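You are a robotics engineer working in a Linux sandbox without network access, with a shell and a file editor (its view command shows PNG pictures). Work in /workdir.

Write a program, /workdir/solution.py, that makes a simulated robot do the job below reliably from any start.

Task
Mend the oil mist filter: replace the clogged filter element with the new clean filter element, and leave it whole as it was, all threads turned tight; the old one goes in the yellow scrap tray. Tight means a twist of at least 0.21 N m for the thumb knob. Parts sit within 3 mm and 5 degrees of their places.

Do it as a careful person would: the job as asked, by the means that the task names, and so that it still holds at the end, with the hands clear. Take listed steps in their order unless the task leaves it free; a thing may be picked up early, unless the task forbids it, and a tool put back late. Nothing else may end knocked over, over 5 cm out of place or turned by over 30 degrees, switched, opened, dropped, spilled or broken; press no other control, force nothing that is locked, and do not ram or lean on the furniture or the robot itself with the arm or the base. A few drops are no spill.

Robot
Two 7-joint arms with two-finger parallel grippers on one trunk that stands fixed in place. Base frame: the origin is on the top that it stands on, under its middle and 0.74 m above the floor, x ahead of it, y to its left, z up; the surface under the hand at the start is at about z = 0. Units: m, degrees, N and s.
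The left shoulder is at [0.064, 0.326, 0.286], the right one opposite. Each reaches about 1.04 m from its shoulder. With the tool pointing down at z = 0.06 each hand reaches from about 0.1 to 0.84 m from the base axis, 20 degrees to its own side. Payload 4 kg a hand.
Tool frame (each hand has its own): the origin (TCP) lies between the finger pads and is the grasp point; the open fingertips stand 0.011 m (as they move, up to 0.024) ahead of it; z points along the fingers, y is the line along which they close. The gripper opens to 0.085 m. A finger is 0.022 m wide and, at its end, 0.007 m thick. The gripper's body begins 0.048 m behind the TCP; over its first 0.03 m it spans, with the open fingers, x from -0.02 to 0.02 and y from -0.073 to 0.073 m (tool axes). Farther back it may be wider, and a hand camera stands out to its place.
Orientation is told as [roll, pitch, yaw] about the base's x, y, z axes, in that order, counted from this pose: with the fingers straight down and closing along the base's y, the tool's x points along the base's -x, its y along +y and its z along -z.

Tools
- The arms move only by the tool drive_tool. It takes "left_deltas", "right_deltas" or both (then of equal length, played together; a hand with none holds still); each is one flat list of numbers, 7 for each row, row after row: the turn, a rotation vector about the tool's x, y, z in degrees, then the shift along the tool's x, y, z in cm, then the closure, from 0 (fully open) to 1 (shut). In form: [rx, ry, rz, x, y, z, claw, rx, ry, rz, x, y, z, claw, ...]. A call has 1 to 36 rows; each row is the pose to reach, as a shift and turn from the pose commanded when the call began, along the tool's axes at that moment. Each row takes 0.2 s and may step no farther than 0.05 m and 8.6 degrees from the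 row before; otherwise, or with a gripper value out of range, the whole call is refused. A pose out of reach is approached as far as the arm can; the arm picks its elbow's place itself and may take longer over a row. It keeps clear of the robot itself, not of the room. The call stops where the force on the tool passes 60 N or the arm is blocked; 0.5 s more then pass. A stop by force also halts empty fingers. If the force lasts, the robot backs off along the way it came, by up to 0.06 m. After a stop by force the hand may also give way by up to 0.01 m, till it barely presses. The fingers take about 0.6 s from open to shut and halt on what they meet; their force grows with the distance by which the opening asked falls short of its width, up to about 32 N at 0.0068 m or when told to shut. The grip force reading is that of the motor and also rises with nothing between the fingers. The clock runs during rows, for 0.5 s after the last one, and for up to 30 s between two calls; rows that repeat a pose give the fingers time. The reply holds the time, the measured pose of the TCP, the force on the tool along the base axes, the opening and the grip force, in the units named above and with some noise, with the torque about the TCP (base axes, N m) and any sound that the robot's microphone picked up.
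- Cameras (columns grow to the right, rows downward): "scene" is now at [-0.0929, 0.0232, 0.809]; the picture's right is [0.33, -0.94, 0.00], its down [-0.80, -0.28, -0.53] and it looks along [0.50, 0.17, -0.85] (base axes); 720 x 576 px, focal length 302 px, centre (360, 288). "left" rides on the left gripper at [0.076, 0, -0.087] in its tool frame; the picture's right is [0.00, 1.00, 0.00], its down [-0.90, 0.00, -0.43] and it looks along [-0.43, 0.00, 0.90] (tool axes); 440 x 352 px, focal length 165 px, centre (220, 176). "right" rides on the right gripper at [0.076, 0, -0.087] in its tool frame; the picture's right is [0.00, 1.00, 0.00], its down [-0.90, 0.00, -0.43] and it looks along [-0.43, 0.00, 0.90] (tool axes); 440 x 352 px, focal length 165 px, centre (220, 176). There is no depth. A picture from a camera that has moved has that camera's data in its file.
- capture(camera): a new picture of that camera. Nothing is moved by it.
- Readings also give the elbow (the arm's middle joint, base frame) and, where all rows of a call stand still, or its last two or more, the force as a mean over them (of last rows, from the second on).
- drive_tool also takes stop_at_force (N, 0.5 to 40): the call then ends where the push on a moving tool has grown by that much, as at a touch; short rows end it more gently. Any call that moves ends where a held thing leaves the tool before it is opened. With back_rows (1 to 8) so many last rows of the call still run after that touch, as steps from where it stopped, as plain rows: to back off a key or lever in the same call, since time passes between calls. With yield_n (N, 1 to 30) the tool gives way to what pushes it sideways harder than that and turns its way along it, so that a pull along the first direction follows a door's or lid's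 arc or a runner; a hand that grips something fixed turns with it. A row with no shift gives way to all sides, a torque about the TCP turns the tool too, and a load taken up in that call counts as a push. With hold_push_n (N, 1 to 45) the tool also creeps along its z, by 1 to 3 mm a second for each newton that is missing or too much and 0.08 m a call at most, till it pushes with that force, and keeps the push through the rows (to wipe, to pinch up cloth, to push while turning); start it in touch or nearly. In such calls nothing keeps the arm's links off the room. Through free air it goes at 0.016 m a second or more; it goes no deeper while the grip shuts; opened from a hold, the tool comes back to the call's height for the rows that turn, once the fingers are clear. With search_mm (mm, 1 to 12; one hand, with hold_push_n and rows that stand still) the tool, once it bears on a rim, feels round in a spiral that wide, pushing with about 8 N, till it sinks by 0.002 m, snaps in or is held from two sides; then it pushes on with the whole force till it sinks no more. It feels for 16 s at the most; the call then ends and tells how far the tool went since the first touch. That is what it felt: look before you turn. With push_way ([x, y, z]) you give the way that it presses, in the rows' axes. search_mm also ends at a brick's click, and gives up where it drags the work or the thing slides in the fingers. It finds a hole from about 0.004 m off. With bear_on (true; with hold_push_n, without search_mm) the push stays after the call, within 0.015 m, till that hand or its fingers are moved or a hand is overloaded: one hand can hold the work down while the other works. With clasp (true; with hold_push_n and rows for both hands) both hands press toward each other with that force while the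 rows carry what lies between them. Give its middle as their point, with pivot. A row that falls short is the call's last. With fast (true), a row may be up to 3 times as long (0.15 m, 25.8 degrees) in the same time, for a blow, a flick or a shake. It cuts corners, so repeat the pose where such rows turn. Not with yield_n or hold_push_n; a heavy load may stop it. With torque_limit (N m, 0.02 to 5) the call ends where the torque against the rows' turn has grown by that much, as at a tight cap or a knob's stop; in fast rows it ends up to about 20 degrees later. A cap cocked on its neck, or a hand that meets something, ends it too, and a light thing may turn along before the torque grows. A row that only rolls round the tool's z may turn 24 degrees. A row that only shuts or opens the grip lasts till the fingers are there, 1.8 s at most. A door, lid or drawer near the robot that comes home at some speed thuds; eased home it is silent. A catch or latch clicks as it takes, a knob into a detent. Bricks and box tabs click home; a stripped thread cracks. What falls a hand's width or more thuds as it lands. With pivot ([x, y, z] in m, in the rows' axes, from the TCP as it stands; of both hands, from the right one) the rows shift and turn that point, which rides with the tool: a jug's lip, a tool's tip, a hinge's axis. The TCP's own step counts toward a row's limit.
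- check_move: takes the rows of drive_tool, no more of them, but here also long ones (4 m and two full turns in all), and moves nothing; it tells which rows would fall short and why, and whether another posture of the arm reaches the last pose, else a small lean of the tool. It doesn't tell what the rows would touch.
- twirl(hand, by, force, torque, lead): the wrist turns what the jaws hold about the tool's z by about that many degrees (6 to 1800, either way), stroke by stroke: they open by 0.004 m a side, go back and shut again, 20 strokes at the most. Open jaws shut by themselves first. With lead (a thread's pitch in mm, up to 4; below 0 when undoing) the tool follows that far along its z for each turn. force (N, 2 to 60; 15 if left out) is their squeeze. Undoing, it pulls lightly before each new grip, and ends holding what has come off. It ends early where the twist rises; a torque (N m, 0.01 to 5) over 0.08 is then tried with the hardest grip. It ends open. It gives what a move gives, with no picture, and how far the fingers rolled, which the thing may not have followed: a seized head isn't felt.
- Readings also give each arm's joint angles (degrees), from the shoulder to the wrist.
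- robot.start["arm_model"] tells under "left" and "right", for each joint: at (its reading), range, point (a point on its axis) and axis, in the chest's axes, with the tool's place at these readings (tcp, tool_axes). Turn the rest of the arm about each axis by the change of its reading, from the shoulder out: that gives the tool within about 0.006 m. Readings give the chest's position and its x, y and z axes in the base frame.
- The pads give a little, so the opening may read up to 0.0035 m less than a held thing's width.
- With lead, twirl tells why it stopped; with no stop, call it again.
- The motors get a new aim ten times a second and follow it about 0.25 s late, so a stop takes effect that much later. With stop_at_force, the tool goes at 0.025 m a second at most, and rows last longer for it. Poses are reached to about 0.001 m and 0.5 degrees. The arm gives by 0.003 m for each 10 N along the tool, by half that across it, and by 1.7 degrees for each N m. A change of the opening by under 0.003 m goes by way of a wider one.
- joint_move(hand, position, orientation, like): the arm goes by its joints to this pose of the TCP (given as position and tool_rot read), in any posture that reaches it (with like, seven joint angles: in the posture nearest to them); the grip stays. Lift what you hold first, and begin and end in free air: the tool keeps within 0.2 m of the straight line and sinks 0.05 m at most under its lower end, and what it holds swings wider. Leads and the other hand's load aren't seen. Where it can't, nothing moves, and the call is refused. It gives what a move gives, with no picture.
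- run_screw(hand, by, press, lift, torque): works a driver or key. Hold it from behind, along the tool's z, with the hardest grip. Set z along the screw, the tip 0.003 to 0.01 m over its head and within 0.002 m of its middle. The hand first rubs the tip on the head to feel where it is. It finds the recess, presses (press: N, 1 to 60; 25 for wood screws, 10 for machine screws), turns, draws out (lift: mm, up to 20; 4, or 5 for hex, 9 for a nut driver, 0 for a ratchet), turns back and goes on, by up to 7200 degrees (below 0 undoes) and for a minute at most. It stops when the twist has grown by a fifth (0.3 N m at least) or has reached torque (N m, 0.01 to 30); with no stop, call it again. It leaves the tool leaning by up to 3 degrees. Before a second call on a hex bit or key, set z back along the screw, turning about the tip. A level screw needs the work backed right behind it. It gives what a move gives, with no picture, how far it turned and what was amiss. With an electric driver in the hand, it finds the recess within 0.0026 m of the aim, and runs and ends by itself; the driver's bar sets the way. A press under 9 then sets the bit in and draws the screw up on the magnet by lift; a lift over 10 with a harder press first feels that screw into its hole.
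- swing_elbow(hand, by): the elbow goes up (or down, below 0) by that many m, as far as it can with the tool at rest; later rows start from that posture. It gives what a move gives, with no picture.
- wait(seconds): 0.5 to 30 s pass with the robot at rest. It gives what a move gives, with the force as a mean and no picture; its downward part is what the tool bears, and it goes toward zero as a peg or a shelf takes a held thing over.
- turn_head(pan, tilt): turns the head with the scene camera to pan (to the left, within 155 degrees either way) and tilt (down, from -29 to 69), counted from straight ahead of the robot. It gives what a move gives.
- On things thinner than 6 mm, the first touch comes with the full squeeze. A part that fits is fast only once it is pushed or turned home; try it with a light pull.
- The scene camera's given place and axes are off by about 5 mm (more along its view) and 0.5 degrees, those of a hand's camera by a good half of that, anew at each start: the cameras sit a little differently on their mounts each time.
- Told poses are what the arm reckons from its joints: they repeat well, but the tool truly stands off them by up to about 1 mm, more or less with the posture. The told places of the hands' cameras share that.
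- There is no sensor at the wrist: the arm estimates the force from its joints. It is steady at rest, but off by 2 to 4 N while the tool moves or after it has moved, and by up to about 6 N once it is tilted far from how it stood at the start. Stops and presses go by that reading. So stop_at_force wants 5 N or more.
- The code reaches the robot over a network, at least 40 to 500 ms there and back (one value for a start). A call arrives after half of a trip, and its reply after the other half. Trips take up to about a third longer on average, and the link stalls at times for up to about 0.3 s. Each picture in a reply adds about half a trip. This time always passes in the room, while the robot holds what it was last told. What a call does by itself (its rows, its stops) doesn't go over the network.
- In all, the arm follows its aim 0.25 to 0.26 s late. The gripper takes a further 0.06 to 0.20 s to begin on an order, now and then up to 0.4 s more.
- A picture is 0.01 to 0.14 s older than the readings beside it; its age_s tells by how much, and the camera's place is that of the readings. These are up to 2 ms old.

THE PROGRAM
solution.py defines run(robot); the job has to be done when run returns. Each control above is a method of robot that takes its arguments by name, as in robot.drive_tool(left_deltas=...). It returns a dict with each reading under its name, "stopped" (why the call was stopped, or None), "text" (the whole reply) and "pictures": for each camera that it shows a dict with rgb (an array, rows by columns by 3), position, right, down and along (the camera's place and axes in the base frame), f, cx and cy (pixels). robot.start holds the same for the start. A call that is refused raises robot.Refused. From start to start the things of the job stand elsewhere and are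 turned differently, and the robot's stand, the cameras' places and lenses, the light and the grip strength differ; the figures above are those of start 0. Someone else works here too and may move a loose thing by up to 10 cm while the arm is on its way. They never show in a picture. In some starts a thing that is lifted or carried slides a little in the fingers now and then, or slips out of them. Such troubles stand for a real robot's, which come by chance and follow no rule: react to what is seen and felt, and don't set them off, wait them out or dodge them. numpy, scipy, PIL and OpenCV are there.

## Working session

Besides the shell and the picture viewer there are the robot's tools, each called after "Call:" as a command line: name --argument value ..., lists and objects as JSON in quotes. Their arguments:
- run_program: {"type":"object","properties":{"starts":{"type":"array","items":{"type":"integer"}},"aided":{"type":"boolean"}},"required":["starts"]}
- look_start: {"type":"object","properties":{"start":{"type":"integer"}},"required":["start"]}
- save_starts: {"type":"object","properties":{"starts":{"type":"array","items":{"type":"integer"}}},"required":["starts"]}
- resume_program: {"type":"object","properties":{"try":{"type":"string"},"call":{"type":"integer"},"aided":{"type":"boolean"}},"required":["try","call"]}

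Start 0 reads:
time: 0.0
left_position: [0.3844, 0.2522, 0.3154]
left_tool_rot: [0.0, 0.0, 0.0]
left_ft_force: [0.0, 0.0, 0.0]
left_wrist_torque: [0.0, 0.0, 0.0]
left_grip_width: 0.0853
left_gripper_force: 0.1
left_joint angles: [131.3, -43.2, 69.7, 102.3, 40.0, 94.4, 115.5]
left_elbow: [0.2541, 0.5371, 0.597]
right_position: [0.4411, -0.1295, 0.289]
right_tool_rot: [0.0, 0.0, 0.1]
right_ft_force: [0.0, 0.0, 0.0]
right_wrist_torque: [0.0, 0.0, 0.0]
right_grip_width: 0.0853
right_gripper_force: 0.3
right_joint angles: [2.9, 21.6, -35.4, 87.5, 12.7, 75.0, 140.4]
right_elbow: [0.211, -0.329, 0.679]
chest position: [0.0001, 0.0001, 0.2859]
chest axes: [[1.0, 0.0004, 0.0], [-0.0004, 1.0, 0.0], [0.0, 0.0, 1.0]]
head pan, tilt: [19.1, 57.8]
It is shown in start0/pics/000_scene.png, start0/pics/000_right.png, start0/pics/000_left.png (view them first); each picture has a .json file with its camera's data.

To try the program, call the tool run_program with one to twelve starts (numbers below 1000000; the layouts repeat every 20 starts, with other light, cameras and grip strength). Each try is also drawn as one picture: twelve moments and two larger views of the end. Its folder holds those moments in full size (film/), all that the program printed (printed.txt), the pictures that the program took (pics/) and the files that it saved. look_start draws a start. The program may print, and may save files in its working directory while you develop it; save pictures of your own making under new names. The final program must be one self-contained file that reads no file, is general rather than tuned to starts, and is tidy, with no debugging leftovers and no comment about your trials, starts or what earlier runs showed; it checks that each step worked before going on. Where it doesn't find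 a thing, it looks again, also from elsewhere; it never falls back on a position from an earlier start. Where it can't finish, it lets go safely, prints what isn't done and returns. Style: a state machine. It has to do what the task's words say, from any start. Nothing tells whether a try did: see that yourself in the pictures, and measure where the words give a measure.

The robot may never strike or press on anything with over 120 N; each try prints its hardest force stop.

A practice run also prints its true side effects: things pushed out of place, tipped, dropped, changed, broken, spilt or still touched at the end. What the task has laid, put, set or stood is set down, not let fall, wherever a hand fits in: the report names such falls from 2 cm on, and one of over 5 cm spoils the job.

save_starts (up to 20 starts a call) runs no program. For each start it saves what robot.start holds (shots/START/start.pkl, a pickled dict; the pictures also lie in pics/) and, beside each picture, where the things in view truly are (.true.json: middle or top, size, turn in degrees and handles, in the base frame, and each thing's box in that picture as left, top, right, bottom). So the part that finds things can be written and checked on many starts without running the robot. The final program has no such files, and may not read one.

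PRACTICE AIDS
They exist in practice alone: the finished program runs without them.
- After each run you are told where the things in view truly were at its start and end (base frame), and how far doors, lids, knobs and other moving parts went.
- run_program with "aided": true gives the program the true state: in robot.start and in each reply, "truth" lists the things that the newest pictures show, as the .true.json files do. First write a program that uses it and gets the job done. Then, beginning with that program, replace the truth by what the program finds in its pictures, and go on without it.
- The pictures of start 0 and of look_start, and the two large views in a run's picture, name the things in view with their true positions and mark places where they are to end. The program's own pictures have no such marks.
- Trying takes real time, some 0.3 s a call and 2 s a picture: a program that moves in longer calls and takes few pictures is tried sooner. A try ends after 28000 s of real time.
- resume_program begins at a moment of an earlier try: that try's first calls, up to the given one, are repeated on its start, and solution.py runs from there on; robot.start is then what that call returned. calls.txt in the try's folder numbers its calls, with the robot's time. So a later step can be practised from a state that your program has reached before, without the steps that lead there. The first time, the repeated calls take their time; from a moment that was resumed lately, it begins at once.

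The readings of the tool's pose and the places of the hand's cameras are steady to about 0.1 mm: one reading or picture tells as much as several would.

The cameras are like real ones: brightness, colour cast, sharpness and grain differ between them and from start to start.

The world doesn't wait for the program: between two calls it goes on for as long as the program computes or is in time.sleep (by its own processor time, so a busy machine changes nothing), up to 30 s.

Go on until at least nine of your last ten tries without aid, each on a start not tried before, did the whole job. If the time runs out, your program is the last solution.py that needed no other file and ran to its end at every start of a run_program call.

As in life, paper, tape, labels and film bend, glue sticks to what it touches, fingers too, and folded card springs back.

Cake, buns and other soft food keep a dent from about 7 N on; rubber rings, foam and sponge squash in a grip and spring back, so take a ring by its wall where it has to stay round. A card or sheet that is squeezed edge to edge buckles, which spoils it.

```bash
cd /workdir; ls -laR . | head -60; cat start0/pics/*.json; nproc; free -g; python3 -V
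```

```text
.:
total 16
drwxr-xr-x  4 agent agent 4096 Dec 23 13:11 .
drwxr-xr-x 22 root  root  4096 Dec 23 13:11 ..
drwxr-xr-x  2 agent agent 4096 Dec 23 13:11 pics
drwxr-xr-x  3 agent agent 4096 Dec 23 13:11 start0

./pics:
total 8
drwxr-xr-x 2 agent agent 4096 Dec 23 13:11 .
drwxr-xr-x 4 agent agent 4096 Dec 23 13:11 ..

./start0:
total 12
drwxr-xr-x 3 agent agent 4096 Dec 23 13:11 .
drwxr-xr-x 4 agent agent 4096 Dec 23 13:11 ..
drwxr-xr-x 2 agent agent 4096 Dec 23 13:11 pics

./start0/pics:
total 1044
drwxr-xr-x 2 agent agent   4096 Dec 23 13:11 .
drwxr-xr-x 3 agent agent   4096 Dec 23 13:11 ..
-rw-r--r-- 1 agent agent    197 Jan  1  1970 000_left.json
-rw-r--r-- 1 agent agent 239932 Jan  1  1970 000_left.png
-rw-r--r-- 1 agent agent    195 Jan  1  1970 000_right.json
-rw-r--r-- 1 agent agent 255374 Jan  1  1970 000_right.png
-rw-r--r-- 1 agent agent    196 Jan  1  1970 000_scene.json
-rw-r--r-- 1 agent agent 545754 Jan  1  1970 000_scene.png
{"position": [0.3079, 0.2521, 0.4023], "right": [-0.0009, 1.0, -0.0008], "down": [0.9029, 0.0011, 0.4299], "along": [0.4299, -0.0003, -0.9029], "f": 165.3, "cx": 220.0, "cy": 176.0, "age_s": 0.025}{"position": [0.3642, -0.1296, 0.3751], "right": [-0.0013, 1.0, -0.0006], "down": [0.9028, 0.0014, 0.4302], "along": [0.4302, -0.0, -0.9028], "f": 165.3, "cx": 220.0, "cy": 176.0, "age_s": 0.036}{"position": [-0.0929, 0.0232, 0.809], "right": [0.3282, -0.9446, 0.0], "down": [-0.7992, -0.2777, -0.5331], "along": [0.5036, 0.175, -0.846], "f": 301.5, "cx": 360.0, "cy": 288.0, "age_s": 0.035}2
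               total        used        free      shared  buff/cache   available
Mem:               3           0           3           0           0           3
Swap:              0           0           0
Python 3.13.15
```

View /workdir/start0/pics/000_scene.png

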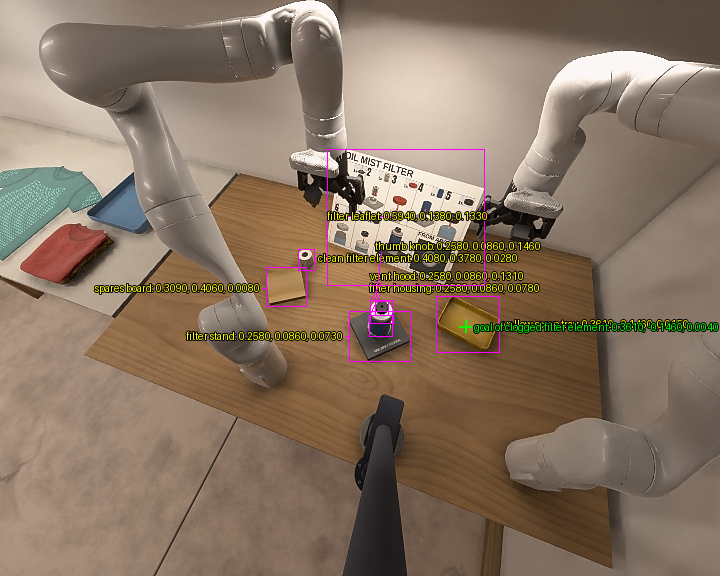

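View /workdir/start0/pics/000_right.png

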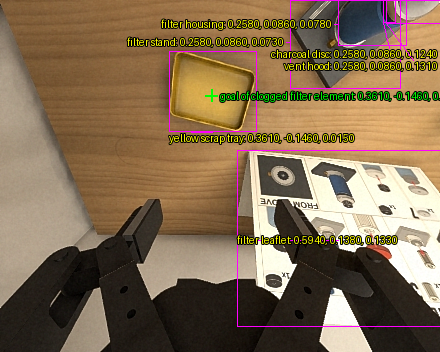

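View /workdir/start0/pics/000_left.png

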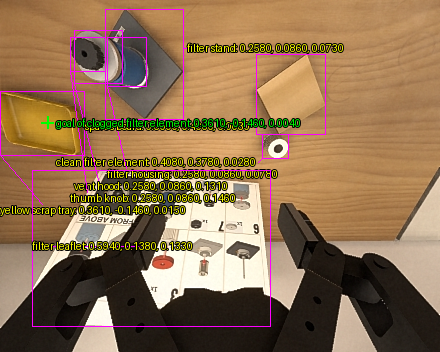

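Call:
save_starts --starts '[0,1,2,3,4,5,6,7,8,9,10,11,12,13,14,15,16,17,18,19]'

```text
shots/0: start.pkl, pics/000_scene.true.json, pics/000_right.true.json, pics/000_left.true.json
shots/1: start.pkl, pics/000_scene.true.json, pics/000_right.true.json, pics/000_left.true.json
shots/2: start.pkl, pics/000_scene.true.json, pics/000_right.true.json, pics/000_left.true.json
shots/3: start.pkl, pics/000_scene.true.json, pics/000_right.true.json, pics/000_left.true.json
shots/4: start.pkl, pics/000_scene.true.json, pics/000_right.true.json, pics/000_left.true.json
shots/5: start.pkl, pics/000_scene.true.json, pics/000_right.true.json, pics/000_left.true.json
shots/6: start.pkl, pics/000_scene.true.json, pics/000_right.true.json, pics/000_left.true.json
shots/7: start.pkl, pics/000_scene.true.json, pics/000_right.true.json, pics/000_left.true.json
shots/8: start.pkl, pics/000_scene.true.json, pics/000_right.true.json, pics/000_left.true.json
shots/9: start.pkl, pics/000_scene.true.json, pics/000_right.true.json, pics/000_left.true.json
shots/10: start.pkl, pics/000_scene.true.json, pics/000_right.true.json, pics/000_left.true.json
shots/11: start.pkl, pics/000_scene.true.json, pics/000_right.true.json, pics/000_left.true.json
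shots/12: start.pkl, pics/000_scene.true.json, pics/000_right.true.json, pics/000_left.true.json
shots/13: start.pkl, pics/000_scene.true.json, pics/000_right.true.json, pics/000_left.true.json
shots/14: start.pkl, pics/000_scene.true.json, pics/000_right.true.json, pics/000_left.true.json
shots/15: start.pkl, pics/000_scene.true.json, pics/000_right.true.json, pics/000_left.true.json
shots/16: start.pkl, pics/000_scene.true.json, pics/000_right.true.json, pics/000_left.true.json
shots/17: start.pkl, pics/000_scene.true.json, pics/000_right.true.json, pics/000_left.true.json
shots/18: start.pkl, pics/000_scene.true.json, pics/000_right.true.json, pics/000_left.true.json
shots/19: start.pkl, pics/000_scene.true.json, pics/000_right.true.json, pics/000_left.true.json
```

```bash
cd /workdir; ls shots/0 shots/0/pics; cat shots/0/pics/000_scene.true.json; echo; cat shots/0/pics/000_right.true.json; echo; python3 -c "
import pickle
d=pickle.load(open('shots/0/start.pkl','rb'))
for k,v in d.items():
    if k!='pictures': print(k,':',v)
print(d['pictures'].keys(), d['pictures']['scene'].keys())
"; pip list 2>/dev/null
```

```text
shots/0:
pics
start.pkl

shots/0/pics:
000_left.json
000_left.png
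000_left.true.json
000_right.json
000_right.png
000_right.true.json
000_scene.json
000_scene.png
000_scene.true.json
{"time_s": 0.0, "things": [{"name": "filter stand", "centre": [0.258, 0.086, 0.073], "size": [0.13, 0.13, 0.145], "yaw": -46.0, "tilt": 0, "foot_top_z": [0.0, 0.145], "box": [349, 311, 410, 361]}, {"name": "clean filter element", "centre": [0.408, 0.378, 0.028], "size": [0.042, 0.042, 0.056], "yaw": -168.0, "tilt": 0, "foot_top_z": [0.0, 0.056], "box": [298, 249, 314, 270]}, {"name": "filter housing", "centre": [0.258, 0.086, 0.078], "size": [0.058, 0.058, 0.076], "yaw": -46.0, "tilt": 0, "foot_top_z": [0.04, 0.116], "box": [369, 315, 392, 336]}, {"name": "charcoal disc", "centre": [0.258, 0.086, 0.124], "size": [0.05, 0.05, 0.016], "yaw": -46.0, "tilt": 0, "foot_top_z": [0.116, 0.132]}, {"name": "vent hood", "centre": [0.258, 0.086, 0.131], "size": [0.058, 0.058, 0.011], "yaw": -46.0, "tilt": 0, "foot_top_z": [0.126, 0.137], "box": [370, 300, 393, 323]}, {"name": "thumb knob", "centre": [0.258, 0.086, 0.146], "size": [0.032, 0.032, 0.019], "yaw": -46.0, "tilt": 0, "foot_top_z": [0.137, 0.156], "box": [375, 301, 388, 315]}, {"name": "scrap tray", "top": [0.361, -0.146, 0.004], "size": [0.144, 0.104], "yaw": -103.0}, {"name": "yellow scrap tray", "centre": [0.361, -0.146, 0.015], "size": [0.15, 0.11, 0.03], "yaw": -103.0, "tilt": 0, "foot_top_z": [0.0, 0.03], "box": [436, 296, 499, 352]}, {"name": "filter leaflet", "centre": [0.594, 0.138, 0.133], "size": [0.42, 0.193, 0.265], "yaw": -96.0, "tilt": 0, "foot_top_z": [0.0, 0.265], "box": [327, 149, 484, 285]}, {"name": "spares board", "centre": [0.309, 0.406, 0.008], "size": [0.11, 0.11, 0.015], "yaw": -56.0, "tilt": 0, "foot_top_z": [0.0, 0.015], "box": [266, 267, 306, 306]}]}
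{"time_s": 0.0, "things": [{"name": "filter stand", "centre": [0.258, 0.086, 0.073], "size": [0.13, 0.13, 0.145], "yaw": -46.0, "tilt": 0, "foot_top_z": [0.0, 0.145], "box": [290, 0, 400, 88]}, {"name": "clean filter element", "centre": [0.408, 0.378, 0.028], "size": [0.042, 0.042, 0.056], "yaw": -168.0, "tilt": 0, "foot_top_z": [0.0, 0.056]}, {"name": "filter housing", "centre": [0.258, 0.086, 0.078], "size": [0.058, 0.058, 0.076], "yaw": -46.0, "tilt": 0, "foot_top_z": [0.04, 0.116], "box": [338, 0, 406, 45]}, {"name": "charcoal disc", "centre": [0.258, 0.086, 0.124], "size": [0.05, 0.05, 0.016], "yaw": -46.0, "tilt": 0, "foot_top_z": [0.116, 0.132], "box": [383, 0, 395, 22]}, {"name": "vent hood", "centre": [0.258, 0.086, 0.131], "size": [0.058, 0.058, 0.011], "yaw": -46.0, "tilt": 0, "foot_top_z": [0.126, 0.137], "box": [386, 0, 440, 23]}, {"name": "thumb knob", "centre": [0.258, 0.086, 0.146], "size": [0.032, 0.032, 0.019], "yaw": -46.0, "tilt": 0, "foot_top_z": [0.137, 0.156]}, {"name": "scrap tray", "top": [0.361, -0.146, 0.004], "size": [0.144, 0.104], "yaw": -103.0}, {"name": "yellow scrap tray", "centre": [0.361, -0.146, 0.015], "size": [0.15, 0.11, 0.03], "yaw": -103.0, "tilt": 0, "foot_top_z": [0.0, 0.03], "box": [169, 51, 256, 131]}, {"name": "filter leaflet", "centre": [0.594, 0.138, 0.133], "size": [0.42, 0.193, 0.265], "yaw": -96.0, "tilt": 0, "foot_top_z": [0.0, 0.265], "box": [237, 150, 440, 326]}, {"name": "spares board", "centre": [0.309, 0.406, 0.008], "size": [0.11, 0.11, 0.015], "yaw": -56.0, "tilt": 0, "foot_top_z": [0.0, 0.015]}]}
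stopped : None
text : time: 0.0
left_position: [0.3844, 0.2522, 0.3154]
left_tool_rot: [0.0, 0.0, 0.0]
left_ft_force: [0.0, 0.0, 0.0]
left_wrist_torque: [0.0, 0.0, 0.0]
left_grip_width: 0.0853
left_gripper_force: 0.1
left_joint angles: [131.3, -43.2, 69.7, 102.3, 40.0, 94.4, 115.5]
left_elbow: [0.2541, 0.5371, 0.597]
right_position: [0.4411, -0.1295, 0.289]
right_tool_rot: [0.0, 0.0, 0.1]
right_ft_force: [0.0, 0.0, 0.0]
right_wrist_torque: [0.0, 0.0, 0.0]
right_grip_width: 0.0853
right_gripper_force: 0.3
right_joint angles: [2.9, 21.6, -35.4, 87.5, 12.7, 75.0, 140.4]
right_elbow: [0.211, -0.329, 0.679]
chest position: [0.0001, 0.0001, 0.2859]
chest axes: [[1.0, 0.0004, 0.0], [-0.0004, 1.0, 0.0], [0.0, 0.0, 1.0]]
head pan, tilt: [19.1, 57.8]
time : 0.0
left_position : [0.3844, 0.2522, 0.3154]
left_tool_rot : [0.0, 0.0, 0.0]
left_ft_force : [0.0, 0.0, 0.0]
left_wrist_torque : [0.0, 0.0, 0.0]
left_grip_width : 0.0853
left_gripper_force : 0.1
left_joint angles : [131.3, -43.2, 69.7, 102.3, 40.0, 94.4, 115.5]
left_elbow : [0.2541, 0.5371, 0.597]
right_position : [0.4411, -0.1295, 0.289]
right_tool_rot : [0.0, 0.0, 0.1]
right_ft_force : [0.0, 0.0, 0.0]
right_wrist_torque : [0.0, 0.0, 0.0]
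right_grip_width : 0.0853
right_gripper_force : 0.3
right_joint angles : [2.9, 21.6, -35.4, 87.5, 12.7, 75.0, 140.4]
right_elbow : [0.211, -0.329, 0.679]
chest position : [0.0001, 0.0001, 0.2859]
chest axes : [[1.0, 0.0004, 0.0], [-0.0004, 1.0, 0.0], [0.0, 0.0, 1.0]]
head pan, tilt : [19.1, 57.8]
arm_model : {'left': {'at': [131.28, -43.18, 69.75, 102.29, 40.05, 94.37, 115.53], 'range': [[-175.0, 175.0], [-126.0, 126.0], [-175.0, 175.0], [2.0, 145.0], [-175.0, 175.0], [-117.0, 117.0], [-175.0, 175.0]], 'point': [[0.06, 0.33, -0.1283], [0.064, 0.3265, 0.0], [0.1638, 0.4304, 0.1534], [0.2542, 0.5368, 0.311], [0.3393, 0.3475, 0.3309], [0.3847, 0.2521, 0.339], [0.3845, 0.252, 0.1715]], 'axis': [[0.0, 0.0, -1.0], [0.7515, -0.6597, 0.0], [0.4514, 0.5143, 0.7292], [0.7115, 0.2858, -0.642], [0.4301, -0.8996, 0.0761], [0.9022, 0.4313, -0.0005], [-0.0005, -0.0003, -1.0]], 'slides': [False, False, False, False, False, False, False], 'tcp': [0.3844, 0.252, 0.0295], 'tool_axes': [[-1.0, -0.0004, 0.0005], [-0.0004, 1.0, -0.0003], [-0.0005, -0.0003, -1.0]]}, 'right': {'at': [2.92, 21.56, -35.35, 87.49, 12.7, 75.01, 140.36], 'range': [[-175.0, 175.0], [-126.0, 126.0], [-175.0, 175.0], [2.0, 145.0], [-175.0, 175.0], [-117.0, 117.0], [-175.0, 175.0]], 'point': [[0.06, -0.33, -0.1283], [0.0603, -0.3354, 0.0], [0.1378, -0.3378, 0.1957], [0.2113, -0.3288, 0.3927], [0.3626, -0.1953, 0.3401], [0.4412, -0.1298, 0.3127], [0.4411, -0.1296, 0.1453]], 'axis': [[0.0, 0.0, 1.0], [-0.051, 0.9987, 0.0], [-0.367, -0.0187, -0.93], [-0.579, 0.7871, 0.2126], [-0.7434, -0.6167, 0.2587], [-0.6384, 0.7697, 0.0002], [0.0002, -0.0002, 1.0]], 'slides': [False, False, False, False, False, False, False], 'tcp': [0.4411, -0.1296, 0.0032], 'tool_axes': [[-1.0, -0.0006, 0.0002], [-0.0006, 1.0, 0.0002], [-0.0002, 0.0002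, -1.0]]}}
dict_keys(['scene', 'right', 'left']) dict_keys(['position', 'right', 'down', 'along', 'f', 'cx', 'cy', 'age_s', 'rgb'])
```

```bash
cd /workdir; python3 -c "
import pickle,json
for s in range(20):
    d=pickle.load(open(f'shots/{s}/start.pkl','rb'))
    t=json.load(open(f'shots/{s}/pics/000_scene.true.json'))['things']
    print('==',s,d['left_position'],d['right_position'],d['head pan, tilt'],d['chest position'],d['pictures']['scene']['position'],d['pictures']['scene']['f'],d['pictures']['left']['f'])
    for x in t:
        print('   ',x['name'],x.get('centre',x.get('top')),x['size'],x['yaw'],x.get('tilt'),x.get('foot_top_z'))
"; python3 -c "
import cv2,scipy,numpy,PIL; print(cv2.__version__,scipy.__version__,numpy.__version__,PIL.__version__)"; python3 -c "import matplotlib"; which gcc
```

```text
== 0 [0.3844, 0.2522, 0.3154] [0.4411, -0.1295, 0.289] [19.1, 57.8] [0.0001, 0.0001, 0.2859] [-0.0929  0.0232  0.809 ] 301.5 165.3
    filter stand [0.258, 0.086, 0.073] [0.13, 0.13, 0.145] -46.0 0 [0.0, 0.145]
    clean filter element [0.408, 0.378, 0.028] [0.042, 0.042, 0.056] -168.0 0 [0.0, 0.056]
    filter housing [0.258, 0.086, 0.078] [0.058, 0.058, 0.076] -46.0 0 [0.04, 0.116]
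    charcoal disc [0.258, 0.086, 0.124] [0.05, 0.05, 0.016] -46.0 0 [0.116, 0.132]
    vent hood [0.258, 0.086, 0.131] [0.058, 0.058, 0.011] -46.0 0 [0.126, 0.137]
    thumb knob [0.258, 0.086, 0.146] [0.032, 0.032, 0.019] -46.0 0 [0.137, 0.156]
    scrap tray [0.361, -0.146, 0.004] [0.144, 0.104] -103.0 None None
    yellow scrap tray [0.361, -0.146, 0.015] [0.15, 0.11, 0.03] -103.0 0 [0.0, 0.03]
    filter leaflet [0.594, 0.138, 0.133] [0.42, 0.193, 0.265] -96.0 0 [0.0, 0.265]
    spares board [0.309, 0.406, 0.008] [0.11, 0.11, 0.015] -56.0 0 [0.0, 0.015]
== 1 [0.407, 0.3616, 0.2892] [0.3749, 0.0296, 0.2891] [1.9, 68.8] [-0.0, -0.0001, 0.2857] [-0.1029  0.0018  0.7967] 331.5 165.3
    filter stand [0.246, 0.137, 0.073] [0.13, 0.13, 0.145] -144.0 0 [0.0, 0.145]
    clean filter element [0.376, 0.346, 0.02] [0.042, 0.042, 0.056] -107.0 90 [-0.005, 0.046]
    filter housing [0.246, 0.137, 0.078] [0.058, 0.058, 0.076] -144.0 0 [0.04, 0.116]
    charcoal disc [0.246, 0.137, 0.124] [0.05, 0.05, 0.016] -144.0 0 [0.116, 0.132]
    vent hood [0.246, 0.137, 0.131] [0.058, 0.058, 0.011] -144.0 0 [0.126, 0.137]
    thumb knob [0.246, 0.137, 0.146] [0.032, 0.032, 0.019] -144.0 0 [0.137, 0.156]
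    scrap tray [0.322, -0.096, 0.004] [0.144, 0.104] -117.0 None None
    spares board [0.277, 0.402, 0.008] [0.11, 0.11, 0.015] -102.0 0 [0.0, 0.015]
    yellow scrap tray [0.322, -0.096, 0.015] [0.15, 0.11, 0.03] -117.0 0 [0.0, 0.03]
    filter leaflet [0.569, 0.182, 0.133] [0.42, 0.193, 0.265] -92.0 0 [0.0, 0.265]
== 2 [0.4837, 0.4128, 0.3419] [0.3739, -0.0406, 0.2886] [13.7, 65.4] [0.0001, -0.0001, 0.2858] [-0.1002  0.0146  0.8001] 346.9 165.3
    filter stand [0.194, 0.116, 0.073] [0.13, 0.13, 0.145] -62.0 0 [0.0, 0.145]
    clean filter element [0.299, 0.448, 0.043] [0.042, 0.042, 0.056] -43.0 0 [0.015, 0.071]
    filter housing [0.194, 0.116, 0.078] [0.058, 0.058, 0.076] -62.0 0 [0.04, 0.116]
    charcoal disc [0.194, 0.116, 0.124] [0.05, 0.05, 0.016] -62.0 0 [0.116, 0.132]
    vent hood [0.194, 0.116, 0.131] [0.058, 0.058, 0.011] -62.0 0 [0.126, 0.137]
    thumb knob [0.194, 0.116, 0.146] [0.032, 0.032, 0.019] -62.0 0 [0.137, 0.156]
    scrap tray [0.342, -0.137, 0.004] [0.144, 0.104] -101.0 None None
    yellow scrap tray [0.342, -0.137, 0.015] [0.15, 0.11, 0.03] -101.0 0 [0.0, 0.03]
    filter leaflet [0.582, 0.078, 0.133] [0.42, 0.193, 0.265] -90.0 0 [0.0, 0.265]
    spares board [0.339, 0.399, 0.008] [0.11, 0.11, 0.015] -102.0 0 [0.0, 0.015]
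== 3 [0.3088, 0.2151, 0.2889] [0.3695, -0.0713, 0.327] [18.9, 64.9] [0.0001, -0.0001, 0.2859] [-0.101   0.0202  0.8008] 323.6 165.3
    filter stand [0.239, 0.078, 0.073] [0.13, 0.13, 0.145] -30.0 0 [0.0, 0.145]
    clean filter element [0.256, 0.322, 0.028] [0.042, 0.042, 0.056] 55.0 0 [0.0, 0.056]
    filter housing [0.239, 0.078, 0.078] [0.058, 0.058, 0.076] -30.0 0 [0.04, 0.116]
    vent hood [0.239, 0.078, 0.131] [0.058, 0.058, 0.011] -30.0 0 [0.126, 0.137]
    thumb knob [0.239, 0.078, 0.146] [0.032, 0.032, 0.019] -30.0 0 [0.137, 0.156]
    scrap tray [0.205, -0.149, 0.004] [0.144, 0.104] -99.0 None None
    filter leaflet [0.503, 0.195, 0.133] [0.42, 0.193, 0.265] -83.0 0 [0.0, 0.265]
    yellow scrap tray [0.205, -0.149, 0.015] [0.15, 0.11, 0.03] -99.0 0 [0.0, 0.03]
    spares board [0.231, 0.453, 0.008] [0.11, 0.11, 0.015] -74.0 0 [0.0, 0.015]
== 4 [0.416, 0.3498, 0.3346] [0.3755, -0.0228, 0.3575] [10.6, 61.3] [0.0, 0.0, 0.2859] [-0.0943  0.0123  0.8047] 300.2 165.3
    filter stand [0.306, 0.116, 0.073] [0.13, 0.13, 0.145] -87.0 0 [0.0, 0.145]
    clean filter element [0.214, 0.401, 0.028] [0.042, 0.042, 0.056] -70.0 0 [0.0, 0.056]
    filter housing [0.306, 0.116, 0.078] [0.058, 0.058, 0.076] -87.0 0 [0.04, 0.116]
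    charcoal disc [0.306, 0.116, 0.124] [0.05, 0.05, 0.016] -87.0 0 [0.116, 0.132]
    vent hood [0.306, 0.116, 0.131] [0.058, 0.058, 0.011] -87.0 0 [0.126, 0.137]
    thumb knob [0.306, 0.116, 0.146] [0.032, 0.032, 0.019] -87.0 0 [0.137, 0.156]
    scrap tray [0.361, -0.086, 0.004] [0.144, 0.104] -114.0 None None
    filter leaflet [0.599, 0.212, 0.133] [0.42, 0.193, 0.265] -93.0 0 [0.0, 0.265]
    yellow scrap tray [0.361, -0.086, 0.015] [0.15, 0.11, 0.03] -114.0 0 [0.0, 0.03]
    spares board [0.302, 0.478, 0.008] [0.11, 0.11, 0.015] -94.0 0 [0.0, 0.015]
== 5 [0.4346, 0.3261, 0.2888] [0.4506, -0.0905, 0.289] [-3.1, 68.8] [0.0002, -0.0001, 0.2856] [-0.1029 -0.0031  0.7966] 340.6 165.3
    filter stand [0.219, 0.067, 0.073] [0.13, 0.13, 0.145] -64.0 0 [0.0, 0.145]
    clean filter element [0.325, 0.221, 0.028] [0.042, 0.042, 0.056] -88.0 0 [0.0, 0.056]
    filter housing [0.219, 0.067, 0.078] [0.058, 0.058, 0.076] -64.0 0 [0.04, 0.116]
    vent hood [0.219, 0.067, 0.131] [0.058, 0.058, 0.011] -64.0 0 [0.126, 0.137]
    thumb knob [0.219, 0.067, 0.146] [0.032, 0.032, 0.019] -64.0 0 [0.137, 0.156]
    scrap tray [0.294, -0.164, 0.004] [0.144, 0.104] -104.0 None None
    filter leaflet [0.536, 0.126, 0.133] [0.42, 0.193, 0.265] -86.0 0 [0.0, 0.265]
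    spares board [0.305, 0.364, 0.008] [0.11, 0.11, 0.015] -70.0 0 [0.0, 0.015]
    yellow scrap tray [0.294, -0.164, 0.015] [0.15, 0.11, 0.03] -104.0 0 [0.0, 0.03]
== 6 [0.4447, 0.5863, 0.338] [0.3758, 0.0195, 0.3496] [28.4, 65.1] [0.0, 0.0001, 0.2858] [-0.1055  0.0295  0.8004] 346.1 165.3
    filter stand [0.343, 0.25, 0.073] [0.13, 0.13, 0.145] -95.0 0 [0.0, 0.145]
    clean filter element [0.332, 0.448, 0.028] [0.042, 0.042, 0.056] 12.0 0 [0.0, 0.056]
    filter housing [0.343, 0.25, 0.078] [0.058, 0.058, 0.076] -95.0 0 [0.04, 0.116]
    charcoal disc [0.343, 0.25, 0.124] [0.05, 0.05, 0.016] -95.0 0 [0.116, 0.132]
    vent hood [0.343, 0.25, 0.131] [0.058, 0.058, 0.011] -95.0 0 [0.126, 0.137]
    thumb knob [0.343, 0.25, 0.146] [0.032, 0.032, 0.019] -95.0 0 [0.137, 0.156]
    scrap tray [0.372, -0.064, 0.004] [0.144, 0.104] -121.0 None None
    yellow scrap tray [0.372, -0.064, 0.015] [0.15, 0.11, 0.03] -121.0 0 [0.0, 0.03]
    spares board [0.308, 0.56, 0.008] [0.11, 0.11, 0.015] -83.0 0 [0.0, 0.015]
    filter leaflet [0.586, 0.305, 0.133] [0.42, 0.193, 0.265] -93.0 0 [0.0, 0.265]
== 7 [0.4119, 0.5477, 0.3194] [0.3753, 0.0293, 0.289] [9.6, 64.9] [0.0, 0.0001, 0.2858] [-0.0985  0.0104  0.8007] 337.4 165.3
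    filter stand [0.238, 0.161, 0.073] [0.13, 0.13, 0.145] -82.0 0 [0.0, 0.145]
    clean filter element [0.271, 0.387, 0.043] [0.042, 0.042, 0.056] 150.0 0 [0.015, 0.071]
    filter housing [0.238, 0.161, 0.078] [0.058, 0.058, 0.076] -82.0 0 [0.04, 0.116]
    vent hood [0.238, 0.161, 0.131] [0.058, 0.058, 0.011] -82.0 0 [0.126, 0.137]
    thumb knob [0.238, 0.161, 0.146] [0.032, 0.032, 0.019] -82.0 0 [0.137, 0.156]
    scrap tray [0.289, -0.177, 0.004] [0.144, 0.104] -52.0 None None
    filter leaflet [0.543, 0.117, 0.133] [0.42, 0.193, 0.265] -84.0 0 [0.0, 0.265]
    yellow scrap tray [0.289, -0.177, 0.015] [0.15, 0.11, 0.03] -52.0 0 [0.0, 0.03]
    spares board [0.301, 0.357, 0.008] [0.11, 0.11, 0.015] -79.0 0 [0.0, 0.015]
== 8 [0.3856, 0.4811, 0.3363] [0.3744, 0.0348, 0.2888] [8.5, 65.8] [0.0001, 0.0, 0.2858] [-0.0995  0.009   0.7998] 365.8 165.3
    filter stand [0.236, 0.19, 0.073] [0.13, 0.13, 0.145] -136.0 0 [0.0, 0.145]
    clean filter element [0.349, 0.458, 0.028] [0.042, 0.042, 0.056] 95.0 0 [0.0, 0.056]
    filter housing [0.236, 0.19, 0.078] [0.058, 0.058, 0.076] -136.0 0 [0.04, 0.116]
    charcoal disc [0.236, 0.19, 0.124] [0.05, 0.05, 0.016] -136.0 0 [0.116, 0.132]
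    vent hood [0.236, 0.19, 0.131] [0.058, 0.058, 0.011] -136.0 0 [0.126, 0.137]
    thumb knob [0.236, 0.19, 0.146] [0.032, 0.032, 0.019] -136.0 0 [0.137, 0.156]
    scrap tray [0.322, -0.154, 0.004] [0.144, 0.104] -72.0 None None
    filter leaflet [0.603, 0.133, 0.133] [0.42, 0.193, 0.265] -85.0 0 [0.0, 0.265]
    yellow scrap tray [0.322, -0.154, 0.015] [0.15, 0.11, 0.03] -72.0 0 [0.0, 0.03]
    spares board [0.296, 0.383, 0.008] [0.11, 0.11, 0.015] -64.0 0 [0.0, 0.015]
== 9 [0.4293, 0.1646, 0.2889] [0.4282, -0.1677, 0.3281] [-6.9, 66.5] [0.0002, -0.0001, 0.2859] [-0.1002 -0.0073  0.799 ] 283.2 165.3
    filter stand [0.206, 0.034, 0.073] [0.13, 0.13, 0.145] -69.0 0 [0.0, 0.145]
    clean filter element [0.15, 0.24, 0.028] [0.042, 0.042, 0.056] -142.0 0 [0.0, 0.056]
    filter housing [0.206, 0.034, 0.078] [0.058, 0.058, 0.076] -69.0 0 [0.04, 0.116]
    vent hood [0.206, 0.034, 0.131] [0.058, 0.058, 0.011] -69.0 0 [0.126, 0.137]
    thumb knob [0.206, 0.034, 0.146] [0.032, 0.032, 0.019] -69.0 0 [0.137, 0.156]
    scrap tray [0.213, -0.165, 0.004] [0.144, 0.104] -90.0 None None
    filter leaflet [0.521, 0.077, 0.133] [0.42, 0.193, 0.265] -90.0 0 [0.0, 0.265]
    yellow scrap tray [0.213, -0.165, 0.015] [0.15, 0.11, 0.03] -90.0 0 [0.0, 0.03]
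    spares board [0.274, 0.393, 0.008] [0.11, 0.11, 0.015] -117.0 0 [0.0, 0.015]
== 10 [0.351, 0.4911, 0.3653] [0.3731, 0.0529, 0.2899] [19.3, 61.8] [-0.0, 0.0, 0.2858] [-0.0975  0.0219  0.8042] 275.4 165.3
    filter stand [0.227, 0.23, 0.073] [0.13, 0.13, 0.145] -47.0 0 [0.0, 0.145]
    clean filter element [0.355, 0.472, 0.043] [0.042, 0.042, 0.056] -118.0 0 [0.015, 0.071]
    filter housing [0.227, 0.23, 0.078] [0.058, 0.058, 0.076] -47.0 0 [0.04, 0.116]
    charcoal disc [0.227, 0.23, 0.124] [0.05, 0.05, 0.016] -47.0 0 [0.116, 0.132]
    vent hood [0.227, 0.23, 0.131] [0.058, 0.058, 0.011] -47.0 0 [0.126, 0.137]
    thumb knob [0.227, 0.23, 0.146] [0.032, 0.032, 0.019] -47.0 0 [0.137, 0.156]
    scrap tray [0.309, -0.14, 0.004] [0.144, 0.104] -100.0 None None
    filter leaflet [0.602, 0.152, 0.133] [0.42, 0.193, 0.265] -98.0 0 [0.0, 0.265]
    yellow scrap tray [0.309, -0.14, 0.015] [0.15, 0.11, 0.03] -100.0 0 [0.0, 0.03]
    spares board [0.325, 0.45, 0.008] [0.11, 0.11, 0.015] -77.0 0 [0.0, 0.015]
== 11 [0.322, 0.3282, 0.3858] [0.3763, -0.0063, 0.2893] [8.0, 61.0] [0.0001, -0.0001, 0.2858] [-0.0935  0.0094  0.805 ] 351.8 165.3
    filter stand [0.274, 0.145, 0.073] [0.13, 0.13, 0.145] -39.0 0 [0.0, 0.145]
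    clean filter element [0.42, 0.417, 0.028] [0.042, 0.042, 0.056] -80.0 0 [0.0, 0.056]
    filter housing [0.274, 0.145, 0.078] [0.058, 0.058, 0.076] -39.0 0 [0.04, 0.116]
    vent hood [0.274, 0.145, 0.131] [0.058, 0.058, 0.011] -39.0 0 [0.126, 0.137]
    thumb knob [0.274, 0.145, 0.146] [0.032, 0.032, 0.019] -39.0 0 [0.137, 0.156]
    scrap tray [0.339, -0.158, 0.004] [0.144, 0.104] -71.0 None None
    yellow scrap tray [0.339, -0.158, 0.015] [0.15, 0.11, 0.03] -71.0 0 [0.0, 0.03]
    filter leaflet [0.592, 0.146, 0.133] [0.42, 0.193, 0.265] -98.0 0 [0.0, 0.265]
    spares board [0.302, 0.413, 0.008] [0.11, 0.11, 0.015] -108.0 0 [0.0, 0.015]
== 12 [0.2466, 0.6168, 0.378] [0.3751, -0.0279, 0.2891] [29.4, 59.4] [0.0, 0.0001, 0.2858] [-0.0998  0.0339  0.8069] 303.5 165.3
    filter stand [0.212, 0.084, 0.073] [0.13, 0.13, 0.145] -75.0 0 [0.0, 0.145]
    clean filter element [0.269, 0.48, 0.028] [0.042, 0.042, 0.056] 170.0 0 [0.0, 0.056]
    filter housing [0.212, 0.084, 0.078] [0.058, 0.058, 0.076] -75.0 0 [0.04, 0.116]
    vent hood [0.212, 0.084, 0.131] [0.058, 0.058, 0.011] -75.0 0 [0.126, 0.137]
    thumb knob [0.212, 0.084, 0.146] [0.032, 0.032, 0.019] -75.0 0 [0.137, 0.156]
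    scrap tray [0.278, -0.143, 0.004] [0.144, 0.104] -94.0 None None
    filter leaflet [0.575, 0.114, 0.133] [0.42, 0.193, 0.265] -89.0 0 [0.0, 0.265]
    yellow scrap tray [0.278, -0.143, 0.015] [0.15, 0.11, 0.03] -94.0 0 [0.0, 0.03]
    spares board [0.248, 0.362, 0.008] [0.11, 0.11, 0.015] -84.0 0 [0.0, 0.015]
== 13 [0.3225, 0.328, 0.4194] [0.3766, -0.0013, 0.2885] [5.8, 59.0] [-0.0002, -0.0001, 0.2859] [-0.0907  0.0071  0.8075] 322.5 165.3
    filter stand [0.371, 0.191, 0.073] [0.13, 0.13, 0.145] -100.0 0 [0.0, 0.145]
    clean filter element [0.234, 0.323, 0.028] [0.042, 0.042, 0.056] -13.0 0 [0.0, 0.056]
    filter housing [0.371, 0.191, 0.078] [0.058, 0.058, 0.076] -100.0 0 [0.04, 0.116]
    charcoal disc [0.371, 0.191, 0.124] [0.05, 0.05, 0.016] -100.0 0 [0.116, 0.132]
    vent hood [0.371, 0.191, 0.131] [0.058, 0.058, 0.011] -100.0 0 [0.126, 0.137]
    thumb knob [0.371, 0.191, 0.146] [0.032, 0.032, 0.019] -100.0 0 [0.137, 0.156]
    scrap tray [0.343, -0.156, 0.004] [0.144, 0.104] -69.0 None None
    filter leaflet [0.604, 0.087, 0.133] [0.42, 0.193, 0.265] -97.0 0 [0.0, 0.265]
    yellow scrap tray [0.343, -0.156, 0.015] [0.15, 0.11, 0.03] -69.0 0 [0.0, 0.03]
    spares board [0.335, 0.42, 0.008] [0.11, 0.11, 0.015] -94.0 0 [0.0, 0.015]
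== 14 [0.4158, 0.4698, 0.2894] [0.374, 0.04, 0.2889] [30.4, 68.1] [-0.0001, -0.0, 0.2859] [-0.1099  0.0294  0.7973] 363.0 165.3
    filter stand [0.221, 0.312, 0.073] [0.13, 0.13, 0.145] -153.0 0 [0.0, 0.145]
    clean filter element [0.243, 0.559, 0.043] [0.042, 0.042, 0.056] 55.0 0 [0.015, 0.071]
    filter housing [0.221, 0.312, 0.078] [0.058, 0.058, 0.076] -153.0 0 [0.04, 0.116]
    charcoal disc [0.221, 0.312, 0.124] [0.05, 0.05, 0.016] -153.0 0 [0.116, 0.132]
    vent hood [0.221, 0.312, 0.131] [0.058, 0.058, 0.011] -153.0 0 [0.126, 0.137]
    thumb knob [0.221, 0.312, 0.146] [0.032, 0.032, 0.019] -153.0 0 [0.137, 0.156]
    scrap tray [0.272, -0.025, 0.004] [0.144, 0.104] -80.0 None None
    yellow scrap tray [0.272, -0.025, 0.015] [0.15, 0.11, 0.03] -80.0 0 [0.0, 0.03]
    filter leaflet [0.499, 0.257, 0.133] [0.42, 0.193, 0.265] -81.0 0 [0.0, 0.265]
    spares board [0.275, 0.535, 0.008] [0.11, 0.11, 0.015] -85.0 0 [0.0, 0.015]
== 15 [0.4646, 0.2817, 0.3233] [0.438, -0.1426, 0.2894] [0.2, 66.9] [-0.0002, -0.0001, 0.2856] [-1.002e-01  2.000e-04  7.986e-01] 366.5 165.3
    filter stand [0.333, 0.059, 0.073] [0.13, 0.13, 0.145] -6.0 0 [0.0, 0.145]
    clean filter element [0.239, 0.196, 0.028] [0.042, 0.042, 0.056] 157.0 0 [0.0, 0.056]
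    filter housing [0.333, 0.059, 0.078] [0.058, 0.058, 0.076] -6.0 0 [0.04, 0.116]
    charcoal disc [0.333, 0.059, 0.124] [0.05, 0.05, 0.016] -6.0 0 [0.116, 0.132]
    vent hood [0.333, 0.059, 0.131] [0.058, 0.058, 0.011] -6.0 0 [0.126, 0.137]
    thumb knob [0.333, 0.059, 0.146] [0.032, 0.032, 0.019] -6.0 0 [0.137, 0.156]
    scrap tray [0.368, -0.19, 0.004] [0.144, 0.104] -101.0 None None
    yellow scrap tray [0.368, -0.19, 0.015] [0.15, 0.11, 0.03] -101.0 0 [0.0, 0.03]
    filter leaflet [0.597, 0.115, 0.133] [0.42, 0.193, 0.265] -91.0 0 [0.0, 0.265]
    spares board [0.318, 0.381, 0.008] [0.11, 0.11, 0.015] -128.0 0 [0.0, 0.015]
== 16 [0.432, 0.5426, 0.3254] [0.3751, 0.034, 0.2892] [7.3, 64.3] [-0.0001, 0.0001, 0.2857] [-0.0974  0.0081  0.8014] 274.6 165.3
    filter stand [0.244, 0.15, 0.073] [0.13, 0.13, 0.145] -144.0 0 [0.0, 0.145]
    clean filter element [0.389, 0.388, 0.028] [0.042, 0.042, 0.056] 95.0 0 [0.0, 0.056]
    filter housing [0.244, 0.15, 0.078] [0.058, 0.058, 0.076] -144.0 0 [0.04, 0.116]
    vent hood [0.244, 0.15, 0.131] [0.058, 0.058, 0.011] -144.0 0 [0.126, 0.137]
    thumb knob [0.244, 0.15, 0.146] [0.032, 0.032, 0.019] -144.0 0 [0.137, 0.156]
    scrap tray [0.348, -0.09, 0.004] [0.144, 0.104] -114.0 None None
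    yellow scrap tray [0.348, -0.09, 0.015] [0.15, 0.11, 0.03] -114.0 0 [0.0, 0.03]
    spares board [0.331, 0.512, 0.008] [0.11, 0.11, 0.015] -84.0 0 [0.0, 0.015]
    filter leaflet [0.617, 0.189, 0.133] [0.42, 0.193, 0.265] -88.0 0 [0.0, 0.265]
== 17 [0.3971, 0.487, 0.2895] [0.3762, 0.0094, 0.3117] [14.1, 63.0] [-0.0, -0.0003, 0.2859] [-0.0971  0.0158  0.8028] 371.4 165.3
    filter stand [0.227, 0.169, 0.073] [0.13, 0.13, 0.145] -109.0 0 [0.0, 0.145]
    clean filter element [0.231, 0.392, 0.028] [0.042, 0.042, 0.056] 3.0 0 [0.0, 0.056]
    filter housing [0.227, 0.169, 0.078] [0.058, 0.058, 0.076] -109.0 0 [0.04, 0.116]
    vent hood [0.227, 0.169, 0.131] [0.058, 0.058, 0.011] -109.0 0 [0.126, 0.137]
    thumb knob [0.227, 0.169, 0.146] [0.032, 0.032, 0.019] -109.0 0 [0.137, 0.156]
    scrap tray [0.254, -0.082, 0.004] [0.144, 0.104] -90.0 None None
    spares board [0.27, 0.507, 0.008] [0.11, 0.11, 0.015] -96.0 0 [0.0, 0.015]
    yellow scrap tray [0.254, -0.082, 0.015] [0.15, 0.11, 0.03] -90.0 0 [0.0, 0.03]
    filter leaflet [0.558, 0.235, 0.133] [0.42, 0.193, 0.265] -93.0 0 [0.0, 0.265]
== 18 [0.3602, 0.5034, 0.331] [0.3727, 0.0524, 0.3548] [8.1, 58.7] [-0.0001, -0.0, 0.2858] [-0.0908  0.0098  0.8078] 309.6 165.3
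    filter stand [0.36, 0.225, 0.073] [0.13, 0.13, 0.145] -52.0 0 [0.0, 0.145]
    clean filter element [0.388, 0.391, 0.043] [0.042, 0.042, 0.056] -115.0 0 [0.015, 0.071]
    filter housing [0.36, 0.225, 0.078] [0.058, 0.058, 0.076] -52.0 0 [0.04, 0.116]
    charcoal disc [0.36, 0.225, 0.124] [0.05, 0.05, 0.016] -52.0 0 [0.116, 0.132]
    vent hood [0.36, 0.225, 0.131] [0.058, 0.058, 0.011] -52.0 0 [0.126, 0.137]
    thumb knob [0.36, 0.225, 0.146] [0.032, 0.032, 0.019] -52.0 0 [0.137, 0.156]
    scrap tray [0.309, -0.087, 0.004] [0.144, 0.104] -101.0 None None
    spares board [0.365, 0.429, 0.008] [0.11, 0.11, 0.015] -71.0 0 [0.0, 0.015]
    filter leaflet [0.589, 0.178, 0.133] [0.42, 0.193, 0.265] -93.0 0 [0.0, 0.265]
    yellow scrap tray [0.309, -0.087, 0.015] [0.15, 0.11, 0.03] -101.0 0 [0.0, 0.03]
== 19 [0.3929, 0.2382, 0.2889] [0.4541, -0.0737, 0.2893] [11.1, 62.6] [-0.0, 0.0, 0.2858] [-0.0959  0.0126  0.8033] 353.8 165.3
    filter stand [0.246, 0.08, 0.073] [0.13, 0.13, 0.145] -91.0 0 [0.0, 0.145]
    clean filter element [0.278, 0.375, 0.043] [0.042, 0.042, 0.056] 128.0 0 [0.015, 0.071]
    filter housing [0.246, 0.08, 0.078] [0.058, 0.058, 0.076] -91.0 0 [0.04, 0.116]
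    vent hood [0.246, 0.08, 0.131] [0.058, 0.058, 0.011] -91.0 0 [0.126, 0.137]
    thumb knob [0.246, 0.08, 0.146] [0.032, 0.032, 0.019] -91.0 0 [0.137, 0.156]
    scrap tray [0.292, -0.176, 0.004] [0.144, 0.104] -86.0 None None
    filter leaflet [0.532, 0.139, 0.133] [0.42, 0.193, 0.265] -85.0 0 [0.0, 0.265]
    yellow scrap tray [0.292, -0.176, 0.015] [0.15, 0.11, 0.03] -86.0 0 [0.0, 0.03]
    spares board [0.251, 0.406, 0.008] [0.11, 0.11, 0.015] -90.0 0 [0.0, 0.015]
4.12.0 1.16.1 2.3.5 12.3.0Traceback (most recent call last):
  File "<string>", line 1, in <module>
    import matplotlib
ModuleNotFoundError: No module named 'matplotlib'
which: no gcc in (/usr/local/sbin:/usr/local/bin:/usr/sbin:/usr/bin:/sbin:/bin)
```

```bash
cd /workdir; mkdir -p dev v; cat > dev/mont.py <<'E'
import sys,cv2,numpy as np
def mont(files,out,cols=3,scale=1.0,labels=None):
    ims=[cv2.imread(f) if isinstance(f,str) else f for f in files]
    ims=[cv2.resize(i,None,fx=scale,fy=scale,interpolation=cv2.INTER_CUBIC if scale>1 else cv2.INTER_AREA) for i in ims]
    h=max(i.shape[0] for i in ims);w=max(i.shape[1] for i in ims)
    rows=(len(ims)+cols-1)//cols
    M=np.zeros((rows*h,cols*w,3),np.uint8)
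    for k,i in enumerate(ims):
        i=i.copy()
        lab=labels[k] if labels else (files[k][-22:] if isinstance(files[k],str) else str(k))
        cv2.putText(i,lab,(3,14),0,0.5,(0,255,0),1)
        M[k//cols*h:k//cols*h+i.shape[0],k%cols*w:k%cols*w+i.shape[1]]=i
    cv2.imwrite(out,M)
if __name__=='__main__':
    mont(sys.argv[4:],sys.argv[1],int(sys.argv[2]),float(sys.argv[3]))
E
python3 dev/mont.py v/a.png 3 0.9 shots/{1,2,3,4,5,6}/pics/000_scene.png;python3 dev/mont.py v/b.png 4 0.66 shots/{7,8,9,10,11,12,13,14,15,16,17,18}/pics/000_scene.png
```

```text
(no output)
```

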